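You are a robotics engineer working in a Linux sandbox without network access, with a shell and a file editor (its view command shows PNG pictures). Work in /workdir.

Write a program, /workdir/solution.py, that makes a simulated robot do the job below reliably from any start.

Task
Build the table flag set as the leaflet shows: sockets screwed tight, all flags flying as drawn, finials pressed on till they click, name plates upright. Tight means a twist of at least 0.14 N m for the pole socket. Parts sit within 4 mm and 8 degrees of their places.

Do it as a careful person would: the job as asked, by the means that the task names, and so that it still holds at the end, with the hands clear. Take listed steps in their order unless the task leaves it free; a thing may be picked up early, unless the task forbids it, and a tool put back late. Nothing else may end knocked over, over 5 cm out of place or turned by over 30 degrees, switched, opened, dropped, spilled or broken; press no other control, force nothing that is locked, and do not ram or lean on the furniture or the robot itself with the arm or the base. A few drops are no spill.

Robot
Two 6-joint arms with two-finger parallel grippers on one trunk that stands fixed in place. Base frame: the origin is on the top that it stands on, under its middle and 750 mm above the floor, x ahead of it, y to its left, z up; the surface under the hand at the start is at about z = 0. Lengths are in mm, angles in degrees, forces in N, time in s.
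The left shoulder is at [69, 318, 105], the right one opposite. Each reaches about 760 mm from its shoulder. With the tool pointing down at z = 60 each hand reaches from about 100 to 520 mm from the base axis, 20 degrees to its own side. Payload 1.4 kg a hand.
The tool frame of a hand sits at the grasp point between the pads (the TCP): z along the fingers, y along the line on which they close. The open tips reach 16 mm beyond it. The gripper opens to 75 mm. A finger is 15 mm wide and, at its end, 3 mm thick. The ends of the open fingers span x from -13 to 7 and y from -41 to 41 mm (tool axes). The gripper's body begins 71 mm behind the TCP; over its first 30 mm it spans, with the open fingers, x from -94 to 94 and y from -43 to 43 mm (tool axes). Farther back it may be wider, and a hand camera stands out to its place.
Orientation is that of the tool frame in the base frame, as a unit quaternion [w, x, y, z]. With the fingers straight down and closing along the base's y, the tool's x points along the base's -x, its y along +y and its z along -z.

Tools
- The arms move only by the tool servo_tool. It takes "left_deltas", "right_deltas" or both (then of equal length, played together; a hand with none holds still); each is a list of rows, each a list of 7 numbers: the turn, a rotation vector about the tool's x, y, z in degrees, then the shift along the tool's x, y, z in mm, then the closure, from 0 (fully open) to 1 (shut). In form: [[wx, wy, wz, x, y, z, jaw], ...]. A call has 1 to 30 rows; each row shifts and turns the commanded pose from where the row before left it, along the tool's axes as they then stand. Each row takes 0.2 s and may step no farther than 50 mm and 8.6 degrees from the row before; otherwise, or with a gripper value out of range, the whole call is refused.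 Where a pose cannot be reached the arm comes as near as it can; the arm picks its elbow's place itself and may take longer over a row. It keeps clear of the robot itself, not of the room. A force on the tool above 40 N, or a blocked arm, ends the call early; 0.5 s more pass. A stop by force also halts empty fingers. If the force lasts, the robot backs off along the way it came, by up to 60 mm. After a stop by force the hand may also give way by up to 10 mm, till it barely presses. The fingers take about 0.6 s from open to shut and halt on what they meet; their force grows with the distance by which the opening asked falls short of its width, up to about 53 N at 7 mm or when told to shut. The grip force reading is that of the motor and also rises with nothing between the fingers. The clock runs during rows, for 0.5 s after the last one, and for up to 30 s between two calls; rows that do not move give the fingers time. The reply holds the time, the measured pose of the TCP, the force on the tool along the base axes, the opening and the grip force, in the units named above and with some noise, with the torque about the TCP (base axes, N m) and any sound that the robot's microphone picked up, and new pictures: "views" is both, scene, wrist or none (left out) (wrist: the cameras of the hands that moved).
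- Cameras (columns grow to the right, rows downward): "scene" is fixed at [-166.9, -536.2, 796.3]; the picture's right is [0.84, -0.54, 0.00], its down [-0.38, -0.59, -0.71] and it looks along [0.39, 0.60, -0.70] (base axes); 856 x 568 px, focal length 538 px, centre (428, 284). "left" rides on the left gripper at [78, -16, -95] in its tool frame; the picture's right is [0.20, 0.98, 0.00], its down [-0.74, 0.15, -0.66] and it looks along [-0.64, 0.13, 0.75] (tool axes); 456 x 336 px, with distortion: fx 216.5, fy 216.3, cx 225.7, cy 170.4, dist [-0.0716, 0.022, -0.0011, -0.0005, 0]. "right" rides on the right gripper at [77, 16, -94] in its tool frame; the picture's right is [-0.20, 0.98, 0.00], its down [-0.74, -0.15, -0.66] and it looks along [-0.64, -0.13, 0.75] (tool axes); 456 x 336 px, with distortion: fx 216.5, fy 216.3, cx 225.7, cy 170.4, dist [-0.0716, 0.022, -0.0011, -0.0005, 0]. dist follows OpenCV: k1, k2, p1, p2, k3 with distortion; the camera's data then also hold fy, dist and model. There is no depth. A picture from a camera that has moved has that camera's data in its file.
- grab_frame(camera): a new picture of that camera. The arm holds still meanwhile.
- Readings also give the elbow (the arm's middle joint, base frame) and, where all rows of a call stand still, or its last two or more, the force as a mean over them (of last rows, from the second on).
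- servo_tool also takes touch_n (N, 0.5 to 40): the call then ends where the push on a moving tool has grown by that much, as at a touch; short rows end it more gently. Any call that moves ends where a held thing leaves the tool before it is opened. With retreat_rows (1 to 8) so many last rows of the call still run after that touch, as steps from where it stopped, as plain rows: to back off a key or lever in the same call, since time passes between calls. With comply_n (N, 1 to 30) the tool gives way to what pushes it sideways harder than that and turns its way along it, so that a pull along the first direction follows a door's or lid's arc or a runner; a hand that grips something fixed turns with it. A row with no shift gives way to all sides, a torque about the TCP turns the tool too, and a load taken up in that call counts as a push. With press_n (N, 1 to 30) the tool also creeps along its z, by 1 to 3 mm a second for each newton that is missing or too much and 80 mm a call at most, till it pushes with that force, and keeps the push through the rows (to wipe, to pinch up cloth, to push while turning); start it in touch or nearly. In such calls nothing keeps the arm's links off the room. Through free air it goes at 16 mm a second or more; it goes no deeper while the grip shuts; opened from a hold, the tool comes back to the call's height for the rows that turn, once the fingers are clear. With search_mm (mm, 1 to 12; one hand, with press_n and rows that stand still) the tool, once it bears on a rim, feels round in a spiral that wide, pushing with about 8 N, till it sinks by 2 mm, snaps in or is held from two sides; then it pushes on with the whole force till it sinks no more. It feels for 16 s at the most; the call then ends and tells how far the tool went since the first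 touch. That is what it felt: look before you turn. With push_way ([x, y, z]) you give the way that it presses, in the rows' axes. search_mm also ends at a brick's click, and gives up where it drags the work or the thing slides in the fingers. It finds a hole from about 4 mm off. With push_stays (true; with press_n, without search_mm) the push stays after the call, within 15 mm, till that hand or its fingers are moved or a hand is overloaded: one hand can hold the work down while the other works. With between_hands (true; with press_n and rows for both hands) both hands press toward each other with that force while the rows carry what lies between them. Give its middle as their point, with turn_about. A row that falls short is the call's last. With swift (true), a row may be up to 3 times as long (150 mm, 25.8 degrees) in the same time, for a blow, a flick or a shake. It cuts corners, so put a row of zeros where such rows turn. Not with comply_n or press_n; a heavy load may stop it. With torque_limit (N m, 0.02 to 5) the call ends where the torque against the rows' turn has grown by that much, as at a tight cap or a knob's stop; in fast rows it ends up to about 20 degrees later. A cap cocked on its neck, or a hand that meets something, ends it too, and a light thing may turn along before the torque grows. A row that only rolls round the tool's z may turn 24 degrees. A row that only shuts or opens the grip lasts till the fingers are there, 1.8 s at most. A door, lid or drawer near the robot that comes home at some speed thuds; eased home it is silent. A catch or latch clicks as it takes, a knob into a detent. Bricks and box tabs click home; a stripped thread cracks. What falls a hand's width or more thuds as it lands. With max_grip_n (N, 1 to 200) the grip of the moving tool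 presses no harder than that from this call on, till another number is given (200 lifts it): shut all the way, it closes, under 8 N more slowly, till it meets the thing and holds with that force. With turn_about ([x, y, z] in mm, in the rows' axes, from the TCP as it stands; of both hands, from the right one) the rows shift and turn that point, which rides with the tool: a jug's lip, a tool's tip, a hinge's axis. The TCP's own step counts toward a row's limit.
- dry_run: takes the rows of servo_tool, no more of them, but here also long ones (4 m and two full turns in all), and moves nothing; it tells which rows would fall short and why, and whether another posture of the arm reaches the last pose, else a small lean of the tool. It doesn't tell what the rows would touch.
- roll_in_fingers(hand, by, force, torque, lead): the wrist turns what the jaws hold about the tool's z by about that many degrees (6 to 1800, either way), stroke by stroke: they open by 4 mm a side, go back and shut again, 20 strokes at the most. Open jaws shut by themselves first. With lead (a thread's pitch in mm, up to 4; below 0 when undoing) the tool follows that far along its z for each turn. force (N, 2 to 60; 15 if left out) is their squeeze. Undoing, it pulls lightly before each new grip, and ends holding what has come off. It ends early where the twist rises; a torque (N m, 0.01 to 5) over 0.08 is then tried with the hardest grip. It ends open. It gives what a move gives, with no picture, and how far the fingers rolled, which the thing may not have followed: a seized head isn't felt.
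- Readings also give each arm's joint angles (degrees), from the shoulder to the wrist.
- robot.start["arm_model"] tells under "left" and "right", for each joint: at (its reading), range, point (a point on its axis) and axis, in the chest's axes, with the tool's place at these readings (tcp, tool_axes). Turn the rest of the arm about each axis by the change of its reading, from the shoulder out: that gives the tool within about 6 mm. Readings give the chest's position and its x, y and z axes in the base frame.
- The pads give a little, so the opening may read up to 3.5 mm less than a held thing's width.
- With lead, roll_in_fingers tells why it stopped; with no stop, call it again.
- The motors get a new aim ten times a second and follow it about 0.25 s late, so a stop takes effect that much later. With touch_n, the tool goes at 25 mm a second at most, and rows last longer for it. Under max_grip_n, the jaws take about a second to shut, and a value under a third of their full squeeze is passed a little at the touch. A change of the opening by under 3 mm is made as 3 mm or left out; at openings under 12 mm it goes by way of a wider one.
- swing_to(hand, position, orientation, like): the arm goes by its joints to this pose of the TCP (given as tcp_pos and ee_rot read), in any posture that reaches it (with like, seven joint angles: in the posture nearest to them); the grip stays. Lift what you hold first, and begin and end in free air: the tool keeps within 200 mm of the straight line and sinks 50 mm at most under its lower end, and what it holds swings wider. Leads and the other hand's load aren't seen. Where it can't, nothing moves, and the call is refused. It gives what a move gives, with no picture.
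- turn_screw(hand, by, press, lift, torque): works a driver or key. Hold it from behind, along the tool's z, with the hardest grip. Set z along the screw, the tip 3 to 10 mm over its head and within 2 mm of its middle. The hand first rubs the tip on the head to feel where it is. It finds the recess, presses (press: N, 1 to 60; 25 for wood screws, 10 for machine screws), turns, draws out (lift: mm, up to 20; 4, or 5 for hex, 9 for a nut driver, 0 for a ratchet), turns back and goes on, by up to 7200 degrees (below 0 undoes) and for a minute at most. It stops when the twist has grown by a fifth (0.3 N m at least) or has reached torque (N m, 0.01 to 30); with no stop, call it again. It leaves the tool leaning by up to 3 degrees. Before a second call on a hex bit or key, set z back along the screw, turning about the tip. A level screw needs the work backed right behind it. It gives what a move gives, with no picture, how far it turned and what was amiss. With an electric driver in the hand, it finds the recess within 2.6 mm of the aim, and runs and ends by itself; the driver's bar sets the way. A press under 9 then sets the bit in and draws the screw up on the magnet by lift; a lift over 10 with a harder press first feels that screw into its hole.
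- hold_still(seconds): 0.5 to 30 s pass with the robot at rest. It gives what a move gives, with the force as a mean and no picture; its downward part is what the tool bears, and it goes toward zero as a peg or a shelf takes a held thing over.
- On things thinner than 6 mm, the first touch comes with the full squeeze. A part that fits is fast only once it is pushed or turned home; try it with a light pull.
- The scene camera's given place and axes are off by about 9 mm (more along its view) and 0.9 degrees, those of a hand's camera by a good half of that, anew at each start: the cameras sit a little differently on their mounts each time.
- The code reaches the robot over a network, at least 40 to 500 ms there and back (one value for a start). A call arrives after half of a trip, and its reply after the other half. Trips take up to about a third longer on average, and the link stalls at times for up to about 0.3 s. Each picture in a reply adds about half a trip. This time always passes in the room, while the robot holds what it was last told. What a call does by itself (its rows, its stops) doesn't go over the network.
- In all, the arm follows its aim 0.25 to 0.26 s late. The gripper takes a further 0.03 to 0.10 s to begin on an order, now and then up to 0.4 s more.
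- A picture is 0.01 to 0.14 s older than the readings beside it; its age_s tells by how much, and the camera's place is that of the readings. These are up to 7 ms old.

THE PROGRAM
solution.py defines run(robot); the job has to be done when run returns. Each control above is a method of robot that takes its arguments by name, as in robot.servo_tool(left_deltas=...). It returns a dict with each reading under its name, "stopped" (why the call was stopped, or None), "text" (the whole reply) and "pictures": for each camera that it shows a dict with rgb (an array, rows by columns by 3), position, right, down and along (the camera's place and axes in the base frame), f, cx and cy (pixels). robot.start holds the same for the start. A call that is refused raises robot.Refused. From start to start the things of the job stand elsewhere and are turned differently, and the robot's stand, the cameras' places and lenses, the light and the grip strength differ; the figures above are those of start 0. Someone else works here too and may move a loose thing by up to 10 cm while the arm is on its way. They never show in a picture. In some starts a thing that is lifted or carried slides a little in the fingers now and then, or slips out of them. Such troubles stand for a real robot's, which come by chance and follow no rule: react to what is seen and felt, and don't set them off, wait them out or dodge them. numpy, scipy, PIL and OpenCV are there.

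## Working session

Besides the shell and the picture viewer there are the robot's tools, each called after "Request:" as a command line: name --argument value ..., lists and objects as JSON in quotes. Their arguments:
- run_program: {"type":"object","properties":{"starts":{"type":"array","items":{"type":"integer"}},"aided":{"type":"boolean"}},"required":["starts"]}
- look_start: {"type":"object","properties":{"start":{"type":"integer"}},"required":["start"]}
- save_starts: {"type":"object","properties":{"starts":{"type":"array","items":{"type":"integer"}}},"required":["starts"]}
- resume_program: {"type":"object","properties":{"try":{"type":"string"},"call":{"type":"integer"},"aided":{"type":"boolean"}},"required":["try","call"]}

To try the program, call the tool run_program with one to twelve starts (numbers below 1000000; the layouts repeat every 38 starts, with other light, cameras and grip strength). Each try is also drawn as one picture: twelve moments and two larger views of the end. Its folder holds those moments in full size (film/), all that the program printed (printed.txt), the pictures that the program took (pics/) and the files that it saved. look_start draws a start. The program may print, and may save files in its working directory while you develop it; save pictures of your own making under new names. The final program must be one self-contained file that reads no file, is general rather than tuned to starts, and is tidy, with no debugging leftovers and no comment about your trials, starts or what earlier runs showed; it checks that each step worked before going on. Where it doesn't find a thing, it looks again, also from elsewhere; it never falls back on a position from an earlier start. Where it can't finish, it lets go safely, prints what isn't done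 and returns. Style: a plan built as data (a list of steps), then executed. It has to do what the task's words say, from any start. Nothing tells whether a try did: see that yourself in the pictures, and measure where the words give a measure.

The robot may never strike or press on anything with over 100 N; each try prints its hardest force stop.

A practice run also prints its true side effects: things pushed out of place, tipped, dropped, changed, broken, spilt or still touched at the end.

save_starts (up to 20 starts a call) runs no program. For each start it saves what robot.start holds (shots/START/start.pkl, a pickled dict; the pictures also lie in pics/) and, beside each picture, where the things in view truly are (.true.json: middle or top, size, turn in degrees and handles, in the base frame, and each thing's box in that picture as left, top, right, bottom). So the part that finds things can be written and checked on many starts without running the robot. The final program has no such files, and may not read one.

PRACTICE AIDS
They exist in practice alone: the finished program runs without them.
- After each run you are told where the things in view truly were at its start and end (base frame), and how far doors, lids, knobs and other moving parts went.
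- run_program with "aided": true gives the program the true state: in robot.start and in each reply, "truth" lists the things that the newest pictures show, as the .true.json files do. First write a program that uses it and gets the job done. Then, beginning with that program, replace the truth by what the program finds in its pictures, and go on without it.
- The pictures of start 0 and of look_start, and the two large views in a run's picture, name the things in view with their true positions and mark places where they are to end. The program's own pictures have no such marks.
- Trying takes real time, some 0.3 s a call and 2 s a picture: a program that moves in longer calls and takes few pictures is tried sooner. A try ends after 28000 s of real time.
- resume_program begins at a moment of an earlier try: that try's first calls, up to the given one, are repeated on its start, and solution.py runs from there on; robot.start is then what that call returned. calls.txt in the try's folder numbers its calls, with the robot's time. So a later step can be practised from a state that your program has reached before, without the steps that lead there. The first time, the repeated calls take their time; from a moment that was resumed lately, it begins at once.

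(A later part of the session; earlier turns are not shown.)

```bash
cd /workdir; cat > t54.py <<'E'
from feas import *
import t52,io,contextlib
def hook(cell,e):
    b=io.StringIO()
    with contextlib.redirect_stdout(b): t52.nopick(cell,e.thing,e.grips,e.rise)
    L=b.getvalue().split('\n'); keep=[l for i,l in enumerate(L) if 'solvable 0' not in l and not(l.startswith('     ') and L[i-1].startswith('     '))]
    print('\n'.join(re.sub(r' +',' ',l) for l in keep),flush=True)
    pickle.dump(0,open('/dev/null','wb'))
for s in map(int,sys.argv[1:]): print('==',s); simulate(first(s),hook)
E
(python t54.py 41 42 45 > v/fa.txt 2>&1 &  python t54.py 46 54 64 > v/fb.txt 2>&1; wait); cat v/fa.txt v/fb.txt | cut -c1-200
```

```text
== 41
socket [111.3 226.1 13.5] z [ 0.4 -0.9 -0.2] x [-0.1 0.2 -1. ] [('arm foot', 18)]
 left 17.3/31 all 8616 table 221 solvable 161 reach 161 clear at grip 0 all 0
 [-0.3 9.6 17. 2. 2.9] [-53.2 13.4 127.1 69.6 8. 17.6] lee [21. 16.3 11.7 18.6 16.2] mast [ 3.9 -0.3]
 left 38/50 all 288 table 14 solvable 14 reach 14 clear at grip 0 all 0
 [-13. -8.3 -12.6 -10.3 -7.3] [-24.9 -2.2 140.8 65.8 9.2 -47.2] lee [24.7 19.7 15. 21.9 19.1] pole [ -9.9 -13. ]
 right 17.3/31 all 8616 table 221 solvable 55 reach 49 clear at grip 0 all 0
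 [-11.6 5.8 24.2 -7.6 -2.4] [ 73.4 43.8 71.3 45.4 -33.4 -30.9] lee [41. 37.8 34.3 39. 36.9] mast [ 3. -11.6]
 right 38/50 all 288 table 14 solvable 8 reach 7 clear at grip 0 all 0
 [-13.6 -5.3 7.4 -10.3 -5.7] [76.7 57.2 44.2 69.4 -7.9 55.5] lee [17. 13.2 8.7 14.5 11.7] arm foot [ 4.7 -13.6]

== 42
socket [330.3 105.6 28.4] z [ 0.4 -0. -0.9] x [-0.9 0.1 -0.4] [('pole board', 3), ('pole', 58), ('finial', 56), ('finial', 9)]

== 45
Chinese flag [ 443.3 -595. 7.9] z [1. 0. 0.] x [-0. 1. 0.] [('flag board', 25)]
 right 60/72 all 244 table 37 solvable 7 reach 5 clear at grip 0 all 0
 [ 1.1 15.5 30. 18.1 30. ] [-30.6 45.4 66.4 51.3 23.6 53.4] lee [32.7 29.7 26.4 28.6 24.1] flag board [ 1.1 62.2]

== 46
finial [305.4 398.8 21.7] z [ 0.4 0.3 -0.8] x [-0.7 -0.5 -0.5] [('laundry tray', 45), ('pole board', 2)]
 left 15.2/27 all 13320 table 892 solvable 325 reach 231 clear at grip 0 all 0
 [ 1.3 15.3 21.7 9.8 13.7] [ 43.5 -10. 144.1 36.7 44. 121.2] lee [ 2. -3.4 -9.1 2.1 2.1] pole board [ 1.3 89.9]

== 54
German flag [ 102. -192.7 6.5] z [ 0.7 -0.7 -0. ] x [0.7 0.7 0. ] [('arm foot', 53), ('office flag', 36), ('flag board', 24)]
 left 60/72 all 244 table 35 solvable 6 reach 3 clear at grip 0 all 0
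 [-16.3 -3.4 6.6 -9.6 2.2] [-73.6 41.5 77.8 36.8 38.5 53.5] lee [43. 42.3 41.7 42.9 42.9] flag board [-14.6 -16.3]
 right 14.6/22 all 1848 table 325 solvable 283 reach 252 clear at grip 0 all 0
 [-20.8 -32.9 -38.7 -32.7 -37.7] [-16.8 -26.1 156.5 60.4 -25. 23.7] lee [19.4 23.4 19.8 23.1 20.1] arm foot [ 23.6 -38.7]
 right 60/72 all 244 table 35 solvable 18 reach 17 clear at grip 0 all 0
 [-4.6 4.2 9.7 -1.6 -1. ] [ 47.7 11.2 131.5 67.5 -2.5 2.7] lee [24.9 20.2 15.6 19.9 14.9] office flag [ 0.9 -4.6]

== 64
socket [348.1 347.1 22.7] z [ 0.9 0.2 -0.5] x [-0.5 -0.1 -0.9] [('pole board', 6), ('pole', 53)]
 left 17.3/31 all 8616 table 226 solvable 128 reach 94 clear at grip 1 all 1
 [ 2. 9.6 12. 12. 16.8] [ 3.6 45. 75.1 83.2 -11.8 -6.5] lee [ 4.2 -0.8 -6.1 2.3 0.3] pole board [ 2. 75.2]

finial [504.6 346.6 3.9] z [-0.3 -0.9 0.2] x [-0.1 -0.2 -1. ] [('leaflet', 4), ('pole board', 54)]
 left 15.2/27 all 13320 table 332 solvable 211 reach 177 clear at grip 0 all 0
 [-4.6 9.8 24.2 0.3 5.3] [ -7.5 27.9 103.6 33.1 -16.6 97.4] lee [16.5 17.3 18.2 16.4 16.4] leaflet [ -4.6 117.9]
```

```bash
cd /workdir; ./seg.sh 037_start56 272 32 130 | grep -v "seen\|in hand"; python t43.py 037_start56 276 277 278 279 280 286 287 288 289 303 304| cut -c1-330; grep -l "hardest\|force" runs/037_start56/printed.txt; python - <<'E'
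from cl import *
for run in ('037_start56','037_start61','037_start62'):
  for i,(n,k,r) in enumerate(load(run),1):
    if r['stopped'] and 'torque' not in r['stopped']: print(run,i,r['stopped'][:150])
E
```

```text
== ck 272 clock 731 cpu 67 next 0 screw the Germany socket tight
## screw the Germany socket tight 0
socket scores 0.78 0.91 (known 0.78 0.91), 0.5 mm from where it was, lean 101
move: right cost 5.8 w 17.3 grasp at [-7.3 0. 40.36] tilt 60 goal [234.2 -23.69 22.33] lean 0
TROUBLE at call 280 []
screw the Germany socket tight: the right arm finds no free way
== ck 280 clock 756 cpu 68 next 0 screw the Germany socket tight
## screw the Germany socket tight 1
socket scores 0.80 0.92 (known 0.80 0.92), 0.4 mm from where it was, lean 101
move: right cost 10.9 w 17.3 grasp at [-9.01 2.42 34.37] tilt 52 goal [234.2 -23.69 22.33] lean 0
confirmed 0.50 0.91 [-0.33 -0.62 0.09 -1.38 -1.16 -0.4 ]
TROUBLE at call 289 []
screw the Germany socket tight: the right arm was stopped: the pose is out of its reach
== ck 290 clock 784 cpu 69 next 0 screw the Germany socket tight
## screw the Germany socket tight 2
socket scores 0.79 0.92 (known 0.79 0.92), 1.3 mm from where it was, lean 102
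move: right cost 17.0 w 17.3 grasp at [-9.99 2.68 37.08] tilt 60 goal [234.2 -23.69 22.33] lean 0
confirmed 0.56 0.92 [-0.6 -0.4 0.04 -1.1 -0.49 -0.36]
TROUBLE at call 304 []
screw the Germany socket tight: the right arm was stopped: the pose is out of its reach
== ck 305 clock 827 cpu 70 next 0 screw the Germany socket tight
## screw the Germany socket tight 3
socket scores 0.80 0.92 (known 0.80 0.92), 0.5 mm from where it was, lean 101
move: right cost 24.1 w 17.3 grasp at [-11.18 0. 35.67] tilt 68 goal [290. 120. 5.61] lean 22
confirmed 0.76 0.95 [-0.32 -0.38 0.27 -0.19 -0.14 -0.06]
pick miss [-0.35 0.16 -0.21 -0.33 -0.22 0.16]
move: right cost 7.4 w 17.3 grasp at [-10.08 0.24 32.8 ] tilt 67 goal [170. 100. 5.61] lean 22
set down miss [ 0.03 -1.49 2.39 -0.42 -0.62 -0. ]
socket scores 0.81 0.93 (known 0.34 0.40), 7.8 mm from where it was, lean 0
socket scores 0.75 0.94 (known 0.39 0.40), 8.3 mm from where it was, lean 0
276 servo right 29 [280.6, -428.1, 345.1] [-28.8, -25.6, 0.0, 84.7, 66.4, 92.0, -0.3] F [-1.3, -1.5, -3.3] []
277 servo left 22 [218.9, 264.9, 52.2] [3.1, 6.3, 0.0, 121.7, 71.9, 74.1, -26.7] F [1.0, -0.4, 3.3] []
278 servo left 1 [218.3, 264.9, 51.4] [3.0, 6.3, 0.0, 121.9, 71.7, 74.1, -26.7] F [-1.1, 0.1, 2.2] []
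279 swing left 0 [218.3, 264.9, 51.7] [3.0, 6.3, 0.0, 121.9, 71.8, 74.1, -26.6] F [-0.4, 0.6, -0.1] []
280 servo left 24 [277.7, 428.2, 337.0] [-31.4, -24.8, 0.0, 84.5, 68.4, 89.4, 2.7] F [2.2, 0.8, 5.4] []
286 servo right 27 [174.9, 232.3, 66.6] [81.6, 28.2, 0.0, 97.8, 2.6, 111.6, 38.3] F [1.2, 0.6, 2.9] []
287 servo right 1 [174.7, 232.3, 66.5] [81.7, 28.2, 0.0, 97.8, 2.6, 111.7, 38.3] F [1.5, 0.9, 2.4] []
288 servo right 4 [183.3, 246.5, 56.7] [81.3, 32.6, 0.0, 93.0, 3.4, 112.6, 37.1] F [0.0, -5.5, 0.2] []
289 servo right 9 [183.3, 246.1, 54.3] [81.3, 32.8, 0.0, 93.0, 3.5, 112.6, 37.1] F [-1.2, -5.6, 0.9] []
303 servo right 9 [186.9, 251.0, 50.6] [79.0, 35.9, 0.0, 85.5, 12.4, 105.8, 37.4] F [-1.5, -5.7, 0.4] []
304 servo right 5 [191.1, 254.3, 45.3] [78.7, 37.1, 0.0, 84.8, 11.8, 105.8, 37.2] F [-2.4, -6.7, 0.7] []
037_start56 921 stopped in row 2 (right hand): the force on the tool passed its limit at 49 N (the readings are from after the stop); the commanded pose is now the me
037_start61 742 stopped in row 11 (left hand): the arm was blocked; the commanded pose is now the measured one
```

```bash
cd /workdir; python - <<'E'
from off import *
import cl,re
for run,ck,calls in (('037_start56',290,(288,289,303,304)),('037_start62',718,(751,752))):
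  cell=load(run,ck); L=cl.load(run)
  for c in calls:
    n,k,r=L[c-1]; arm=cell.arms[0 if 'left_deltas' in k else 1]; o=cell.other(arm)
    for a in cell.arms: a.take_readings(r)
    g=moved_balls(arm.tool,GUARDED_HULL); ob=o.body(o.joints)
    print(run,c,arm.name,arm.joints,arm.tool[:3,3],[round(float(gap_between(g,ob[i:i+1]))) for i in range(5)],gap_between(g,GUARDED_FEET).round(),cell.space(arm).gaps(arm.joints),re.findall(r'\(row.*',r['text']))
E
./seg.sh 037_start62 718 24 150 | tail -12; ./seg.sh 037_start61 707 34 150 | tail -18; python t43.py 037_start61 $(seq 738 743) | cut -c1-200
```

```text
037_start56 288 right [80.  33.5 93.6  7.1 21.  37.4] [188.1 229.7  32.2] [46, 36, 31, 61, 85] 33.0 [[  9.2 -19.2]] []
037_start56 289 right [80.  33.8 93.6  7.1 21.  37.4] [188.1 229.1  29.9] [45, 36, 32, 62, 86] 32.0 [[  7.3 -19.3]] ["(row 1: the arm would meet the robot's body; short by 12.0 mm and 3.0 degrees)"]
037_start56 303 right [77.7 36.8 86.1 16.  14.2 37.7] [191.1 233.   27.2] [49, 39, 33, 64, 93] 40.0 [[6.3 9.7]] []
037_start56 304 right [77.4 38.1 85.4 15.4 14.2 37.5] [195.4 236.1  21.9] [48, 40, 35, 68, 97] 40.0 [[ 3.3 11.1]] ["(row 3: the arm would meet the robot's body; short by 3.0 mm and 0.0 degrees)"]
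037_start62 751 right [79.9 46.8 64.7 39.8 24.9 38.4] [199.4 232.7  29.5] [39, 30, 23, 58, 83] 41.0 [[13.8 41. ]] []
037_start62 752 right [79.9 47.2 64.6 39.4 24.9 38.4] [199.9 233.7  26.9] [38, 29, 23, 59, 85] 40.0 [[11.2 39.7]] ["(row 3: the arm would meet the robot's body; short by 3.0 mm and 0.0 degrees)"]
finial scores 0.72 0.96 (known 0.62 0.95), 2.2 mm from where it was, lean 1
move: right cost 4.5 w 15.2 grasp at [ 8.37 -0. 21.33] tilt 38 goal [131.74 129.62 185.22] lean 0
confirmed 0.87 0.99 [ 0.09 -0.15 -0.61 -0.3 -0.13 -0.49]
TROUBLE at call 752 []
press on the China finial: the right arm was stopped: the pose is out of its reach
== ck 753 clock 2179 cpu 206 next 0 press on the office finial
## press on the office finial 0
finial scores 0.88 0.91 (known 0.88 0.91), 1.7 mm from where it was, lean 84
move: left cost 5.8 w 15.2 grasp at [-10.7 0. 12.41] tilt 68 goal [235.28 147.11 185.06] lean 0
confirmed 0.87 0.93 [-0.44 0.16 -0.05 1.5 0.09 0.6 ]
pole board seen 0.95 0.93 [-0.83 -0.79 0.77] [-0.04 0.1 0.11]
pick miss [-0.55 -1.55 0.02 -0.09 0.09 -0.1 ]
press 15 [ -1.77 0.17 -10.95] [ 1.1 -2.8 14.6] 15.6 
TROUBLE at call 742 ['stops so far: 1', 'stopped in row 11 (left hand): the arm was blocked; the commanded pose is now the measured one']
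press on the China finial: the left arm was stopped: stopped in row 11 (left hand): the arm was blocked; the commanded pose is now the measured one
in hand: width 15.6 support 0.66 n 95 [-0.11 0.01 -0.13 0.05 -0.1 -0.03] [0.59 0.13 0.25 0.4 0.55 0.98]
== ck 744 clock 2079 cpu 169 next 0 press on the office finial
## press on the office finial 0
move: left cost 2.4 w 15.2 grasp at [-10.84 -0.1 10.52] tilt 77 goal [ 331.05 -222.18 184.37] lean 0
in hand: width 15.5 support 0.64 n 96 [-0.58 -0.06 -0.32 -0.56 1.88 0.02] [0.64 0.14 0.27 0.43 0.55 0.98]
side view 0.66 n 152 [-0.58 -0.45 0.82] way [-0.52 -0.85 0.03]
in hand: width 15.5 support 0.65 n 132 [0.28 0.06 0.15 0.17 0.03 0.01] [0.38 0.12 0.18 0.42 0.53 0.98]
top seen 0.88 n 192 [ 0.33 0.59 -1.47] [0.34 0.13 0.14] from foot [ 1.7 0.86 -0.83]
peck [0. 0.] above [-1.17 1.22 5.44] reached [ 0.12 1.01 -6.15] [ 0.12 1.01 -6.15] [ 0.4 -1.1 2.1]
press 9 [-1.15 -0.76 -3.58] [ 0.5 -0.1 9.5] 15.5 
press 15 [-3.19 -1.03 -6.89] [-0.3 0.7 14.9] 15.5 
press 20 [ -5.63 -1.12 -11.72] [-0.1 1.9 18.5] 15.5 snap
== ck 766 clock 2134 cpu 171 next 0 press on the Germany finial
## press on the Germany finial 0
finial scores 0.04 0.14 (known 0.04 0.14), 2.7 mm from where it was, lean 88
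738 servo left 5 [315.4, -313.1, 200.0] [67.1, 39.3, 0.0, 67.6, -4.4, 88.8, -0.2] F [1.9, -5.9, 1.8] []
739 servo left 2 [316.3, -312.7, 199.9] [67.0, 39.3, 0.0, 67.6, -4.4, 88.7, -0.2] F [1.2, -4.0, 2.5] []
740 servo left 14 [315.2, -312.3, 194.2] [67.0, 39.5, 0.0, 67.9, -4.1, 88.6, -0.2] F [0.3, 0.3, 8.4] []
741 servo left 12 [314.3, -312.5, 189.0] [67.1, 39.8, 0.0, 68.1, -4.1, 88.5, -0.1] F [1.1, -2.8, 14.6] []
742 servo left 11 [315.9, -317.8, 205.6] [67.1, 39.4, 0.0, 69.2, -9.2, 88.5, 0.3] F [-4.2, 10.5, -0.8] ['stops so far: 1', 'stopped in row 11 (left hand): the arm was blocked; the commanded pose is no
743 servo left 6 [314.8, -312.6, 207.8] [67.0, 39.7, 0.0, 64.0, 0.3, 88.4, 0.2] F [-2.8, 6.9, -2.9] ['stops so far: 1']
```

```bash
cd /workdir; ./seg.sh 037_start65 63 60 130 | grep -v "side view\|confirmed\|board seen" | sed 's/\[[^]]*\] \[[^]]*\]$//' | cut -c1-120; python -c "
from tt import *
track('037_start65','socket',63,340,(455,74,60))";  ./seg.sh 037_start65 321 9 130; ./seg.sh 037_start65 878 30 130 | grep "peck\|press\|move\|top seen"
```

```text
== ck 63 clock 131 cpu 14 next 0 find the parts
## find the parts 0
== ck 63 clock 131 cpu 53 next 0 screw the China socket tight
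## screw the China socket tight 0
socket scores 0.83 0.87 (known 0.83 0.87), 2.3 mm from where it was, lean 90
move: left cost 3.8 w 17.3 grasp at [-11.31 0. 39.42] tilt 60 goal [450.75 62.55 21.47] lean 0
pick miss [ 0.65 0.32 -0.7 -0.16 0.19 -0.15]
in hand: width 16.3 support 0.83 n 168 
move: left cost 1.2 w 17.3 grasp at [-11.3 -0.24 38.37] tilt 61 goal [450.75 62.55 21.47] lean 0
in hand: width 16.3 support 0.89 n 168 
base seen 0.26 0.58 
in hand: width 16.3 support 0.89 n 166 
no camera gets to see the place
base seen 0.08 0.60 
peck [0. 0.] above [-0.45 -0.15 2.9 ] reached [-2.86 1.15 -1.73] 
peck [1.5 0.5] above [1.76 0.5 3.31] reached [-0.73 1.79 -1.68] 
the socket has slid in the fingers (0.41)
in hand: width 16.1 support 0.89 n 172 
no camera gets to see the place
base seen 0.27 0.68 
peck [0. 0.] above [0.8 0.72 4.13] reached [ 0.28 0.62 -1.18] 
peck [-1.25 -0.5 ] above [-1.23 0.01 3.13] reached [-2.59 -0.05 -1.75] 
peck [2.75 0.75] above [3.03 1.26 3.54] reached [ 1.02 1.49 -1.74] 
in hand: width 16.1 support 0.92 n 161 
no camera gets to see the place
base seen 0.14 0.63 
peck [0. 0.] above [0.16 0.48 4.51] reached [-1.61 0.7 -1.36] 
peck [-1.5 -0.75] above [-0.97 -1. 3.38] reached [-2.45 -0.28 -1.52] 
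peck [2.25 0.75] above [2.12 0.12 3.64] reached [ 0.6 -1.16 -1.6 ] 
peck [-2.75 -0.75] above [-2.25 -0.73 3.99] reached [-2.74 -1.7 -1.63] 
in hand: width 16.1 support 0.93 n 160 
no camera gets to see the place
base seen 0.08 0.58 
peck [0. 0.] above [0.12 0.57 3.12] reached [-0.73 -0.52 -1.19] 
peck [-1.5 -0.75] above [-1.82 -1.47 0.71] reached [-2.81 -1.18 -1.76] 
peck [2. 0.5] above [1.86 1.01 3.65] reached [-0.2 -0.23 -1.6 ] 
peck [-1.75 0.25] above [-1.82 -0.33 2.58] reached [-3.29 -0.59 -1.65] 
peck [ 0.75 -1. ] above [ 1.14 -0.06 3.57] reached [-1.33 0.7 -1.88] 
TROUBLE at call 196 []
screw the China socket tight: the socket doesn't find its seat
in hand: width 16.1 support 0.93 n 198 
== ck 198 clock 435 cpu 65 next 0 screw the office socket tight
## screw the office socket tight 0
move: left cost 5.3 w 17.3 grasp at [-14.09 -0.23 38.55] tilt 70 goal [ 170. -100. 4.03] lean 15
in hand: width 16.1 support 0.91 n 159 
set down miss [ 0.4 -0.88 1.13 -0.16 0.13 -0.06]
socket scores 0.82 0.92 (known 0.82 0.92), 2.1 mm from where it was, lean 0
move: left cost 0.3 w 17.3 grasp at [-3.08 0. 39.18] tilt 8 goal [351.87 45.46 22.18] lean 0
pick miss [-0.87 2.29 -3.19 0.49 0.05 0.04]
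in hand: width 17.5 support 0.92 n 180 
move: left cost 0.0 w 17.3 grasp at [-5.37 0.04 35.99] tilt 7 goal [351.87 45.46 22.18] lean 0
in hand: width 17.5 support 0.78 n 180 
base seen 0.59 0.71 
in hand: width 17.5 support 0.80 n 183 
base seen 0.59 0.71 
peck [0. 0.] above [ 0.19 -0.18 2.83] reached [ 0.92 -0.42 0.56] 
79 (454, 75, 64, -170, 1); 82 (455, 74, 52, -171, 1); 101 (458, 79, 52, -172, 3); 126 (454, 76, 52, -172, 4); 160 (456, 82, 52, -172, 4); 198 (453, 84, 65, -171, 5); 
== ck 321 clock 772 cpu 73 next 0 screw the Germany socket tight
## screw the Germany socket tight 0
socket scores 0.74 0.85 (known 0.74 0.85), 0.4 mm from where it was, lean 101
move: left cost 10.2 w 17.3 grasp at [-10.35 0. 33.08] tilt 60 goal [ 250. -100. 4.03] lean 15
confirmed 0.61 0.87 [-0.02 0.09 0.16 -1.25 0.91 -0.45]
pick miss [ 1.96 -0.13 0.6 -0.22 -0.15 0.14]
TROUBLE at call 335 ['stopped in row 5 (left hand): the held thing left the tool; the commanded pose is now the measured one']
screw the Germany socket tight: the left arm was stopped: stopped in row 5 (left hand): the held thing left the tool; the commande
TROUBLE at call 336 []
== ck 878 clock 2192 cpu 150 next 0 press on the China finial
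## press on the China finial 0
move: left cost 4.5 w 15.2 grasp at [-11.92 0. 13.4 ] tilt 68 goal [446.5 62.87 185.64] lean 0
move: left cost 1.6 w 15.2 grasp at [-11.89 -0.25 11.08] tilt 66 goal [446.5 62.87 185.64] lean 0
top seen 0.76 n 204 [-1.32 -1.06 -1.48] [0.29 0.21 0.08] from foot [-1.73 -1.08 -3.98]
peck [0. 0.] above [-0.57 -0.71 3.94] reached [-0.51 -0.23 -5.13] [-0.51 -0.23 -5.13] [ 2.2 -4.2 2.4]
press 9 [-0.49 1.17 -3.16] [-0.1 1.1 7.4] 15.4 
press 15 [-0.24 2.77 -5.51] [ 0.9 0.4 13.8] 15.4 
press 20 [-0.24 4.24 -8.1 ] [ 0.3 0.5 18.7] 15.4 
press 24 [ -0.33 5.4 -11.22] [-0.8 3. 21.7] 15.4 
press 27 [ 0.46 4.38 -15.34] [ 0.6 0.7 25.2] 15.4 
press 30 [ 1.56 3.96 -16.18] [-1.4 3.6 27.6] 15.4 
press on the China finial: the finial doesn't click
== ck 913 clock 2276 cpu 155 next 0 press on the office finial
## press on the office finial 0
move: left cost 1.5 w 15.2 grasp at [-11.39 -0.62 11.35] tilt 64 goal [344.56 37.71 185.64] lean 0
```

```bash
cd /workdir; python - <<'E'
import glob,re,numpy as np
rows=[]
for d in sorted(glob.glob('runs/03[67]*')):
    L=open(d+'/out.txt').read().split('\n'); step=''
    for i,l in enumerate(L):
        if l.startswith('## '): step=l
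        if l.startswith('    peck'): pk=l
        if l.startswith('    lower') and not L[i+1].startswith('    lower'):
            v=np.array(re.findall(r'\[(.*?)\]',l)[0].split(),float); p=np.array(re.findall(r'\[(.*?)\]',pk)[3].split(),float)
            rows.append(('pole' if 'pole' in step else 'flag',round(np.hypot(*v[:2]),1),round(np.hypot(*p[:2]),1),round(float(l.split()[1]),1),d[-2:],step[3:22],L[i+1][:40].strip()))
for k in ('pole','flag'):
    R=sorted([r for r in rows if r[0]==k],key=lambda r:-r[1]); print(k,len(R),np.percentile([r[1] for r in R],[50,80,90]))
    for r in R[:7]: print('  ',r[1:])
    print('  left',sorted(r[3] for r in R)[::4])
E
python sm.py 036_start51 | cut -c1-700
```

```text
pole 55 [0.5  0.92 1.3 ]
   (np.float64(6.9), np.float64(2.8), 17.5, '58', 'stand the Germany p', 'TROUBLE at call 556 []')
   (np.float64(6.8), np.float64(2.3), -0.1, '64', 'stand the Germany p', 'base seen 0.64 0.93 [-0.11  0.58 -0.')
   (np.float64(4.0), np.float64(11.3), -0.7, '55', 'stand the Germany p', 'base seen 0.48 0.94 [-1.16  0.3  -0.')
   (np.float64(3.8), np.float64(0.6), 5.1, '58', 'stand the Germany p', 'base seen 0.67 0.98 [-0.68 -0.03 -0.')
   (np.float64(1.7), np.float64(2.0), -1.8, '57', 'stand the Germany p', 'base seen 0.46 0.97 [-0.13  0.02 -0.')
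   (np.float64(1.3), np.float64(3.9), -1.0, '58', 'stand the office po', 'base seen 0.55 0.98 [-0.07  0.11 -0.')
   (np.float64(1.3), np.float64(1.2), 3.5, '65', 'stand the China pol', 'base seen 0.41 0.93 [ 0.18 -0.02  0.')
  left [-4.6, -2.4, -1.6, -1.2, -0.9, -0.7, -0.5, -0.4, -0.2, 0.3, 0.9, 1.1, 1.8, 16.5]
flag 44 [0.9  1.44 1.77]
   (np.float64(2.8), np.float64(1.2), -1.8, '50', 'fly the China flag ', 'flag seen 0.16 0.22 [  0.84   0.74')
   (np.float64(2.8), np.float64(5.2), 2.5, '53', 'fly the office flag', 'flag seen 0.54 0.65 [ -1.04   1.58')
   (np.float64(2.4), np.float64(2.4), 0.1, '51', 'fly the China flag ', 'flag seen 0.86 0.90 [  0.72   2.3')
   (np.float64(2.1), np.float64(3.1), -0.6, '60', 'fly the China flag ', 'flag seen 0.57 0.69 [ -0.7    2.82')
   (np.float64(1.8), np.float64(0.4), -0.2, '51', 'fly the Germany fla', 'flag seen 0.15 0.42 [ -2.54  -1.36')
   (np.float64(1.7), np.float64(0.3), -0.5, '60', 'fly the China flag ', 'flag seen 0.07 0.43 [  1.11  -1.13')
   (np.float64(1.6), np.float64(0.7), -2.7, '48', 'fly the China flag ', 'flag seen 0.83 0.84 [  -1.61   -0.44')
  left [-3.4, -2.6, -2.2, -1.8, -1.8, -1.4, -1.3, -0.9, -0.6, -0.4, 0.1]
036_start51  [0 loorou0] [62@139 finpar0] [62@139 scrChisoctig0] [158@462 scroffsoctig0] [260@766 scrGersoctig0] [387@1152 staChipolsoc0] [444@1301 staoffpolsoc0] [482@1398 staGerpolsoc0] [514@1484 flyGerfla0] !521 the German flag has moved (0.07 0.50)
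  [521@1509 flyofffla0] ? !554 the office flag doesn't show clearly
  [554@1609 flyChifla0] slid [613@1778 flyGerfla1] ? !675 the German flag is not in its seat
  [675@1956 flyofffla1] ? [776@2254 flyGerfla2] [825@2402 preChifin0] [857@2480 preofffin0] [887@2555 preGerfin0] [972@2757 staChiplaslo0] [1009@2855 staGerplaslo0] [1049@2967 chethaallflastiflyasdra0] !1182 the flags don't all stay along the base
  [1182@3367 chethaallflastiflyasdra1] [1182@3367 end] | ['the flag set is built', 'end clock 3409.0 cpu 189 calls 1196']
```

```bash
cd /workdir; ls; wc -l src/*.py
```

```text
D.py
S.py
__pycache__
al.py
ba.py
build.py
cal0.py
ck.py
cl.py
dev.py
dv.py
e1.py
e2.py
ed.py
feas.py
fit.py
kin.py
lag.py
lg.py
mon.sh
mont.py
off.py
old
ortho.py
path.py
pics
runs
seg.sh
sfm.py
shapefit.py
shots
show.py
sm.py
solution.py
src
src_036
start0
t10.py
t11.py
t12.py
t13.py
t14.py
t15.py
t16.py
t17.py
t18.py
t19.py
t20.py
t21.py
t22.py
t23.py
t24.py
t25.py
t26.py
t27.py
t28.py
t29.py
t3.py
t30.py
t31.py
t32.py
t33.py
t34.py
t35.py
t36.py
t37.py
t38.py
t39.py
t4.py
t40.py
t41.py
t42.py
t43.py
t44.py
t45.py
t46.py
t47.py
t48.py
t49.py
t5.py
t50.py
t51.py
t52.py
t53.py
t54.py
t6.py
t7.py
t8.py
t9.py
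t_finger.py
t_finger2.py
t_post.py
truth.py
tt.py
v
vp.py
vside.py
vv.py
x1.py
x2.py
x3.py
x4.py
xlib.py
   151 src/a_geometry.py
   157 src/b_shapes.py
    30 src/c_colours.py
   251 src/d_vision.py
   177 src/e_calibration.py
   231 src/f_arm.py
   104 src/g_planning.py
    51 src/h_parts.py
   184 src/h_search.py
   187 src/i_cell.py
   144 src/j_moves.py
    79 src/k_stock.py
   366 src/l_handling.py
   170 src/m_fitting.py
   104 src/n_sockets.py
    28 src/o_poles.py
   154 src/p_flags.py
    57 src/q_finials.py
    46 src/r_plates.py
    99 src/s_plan.py
  2770 total
```

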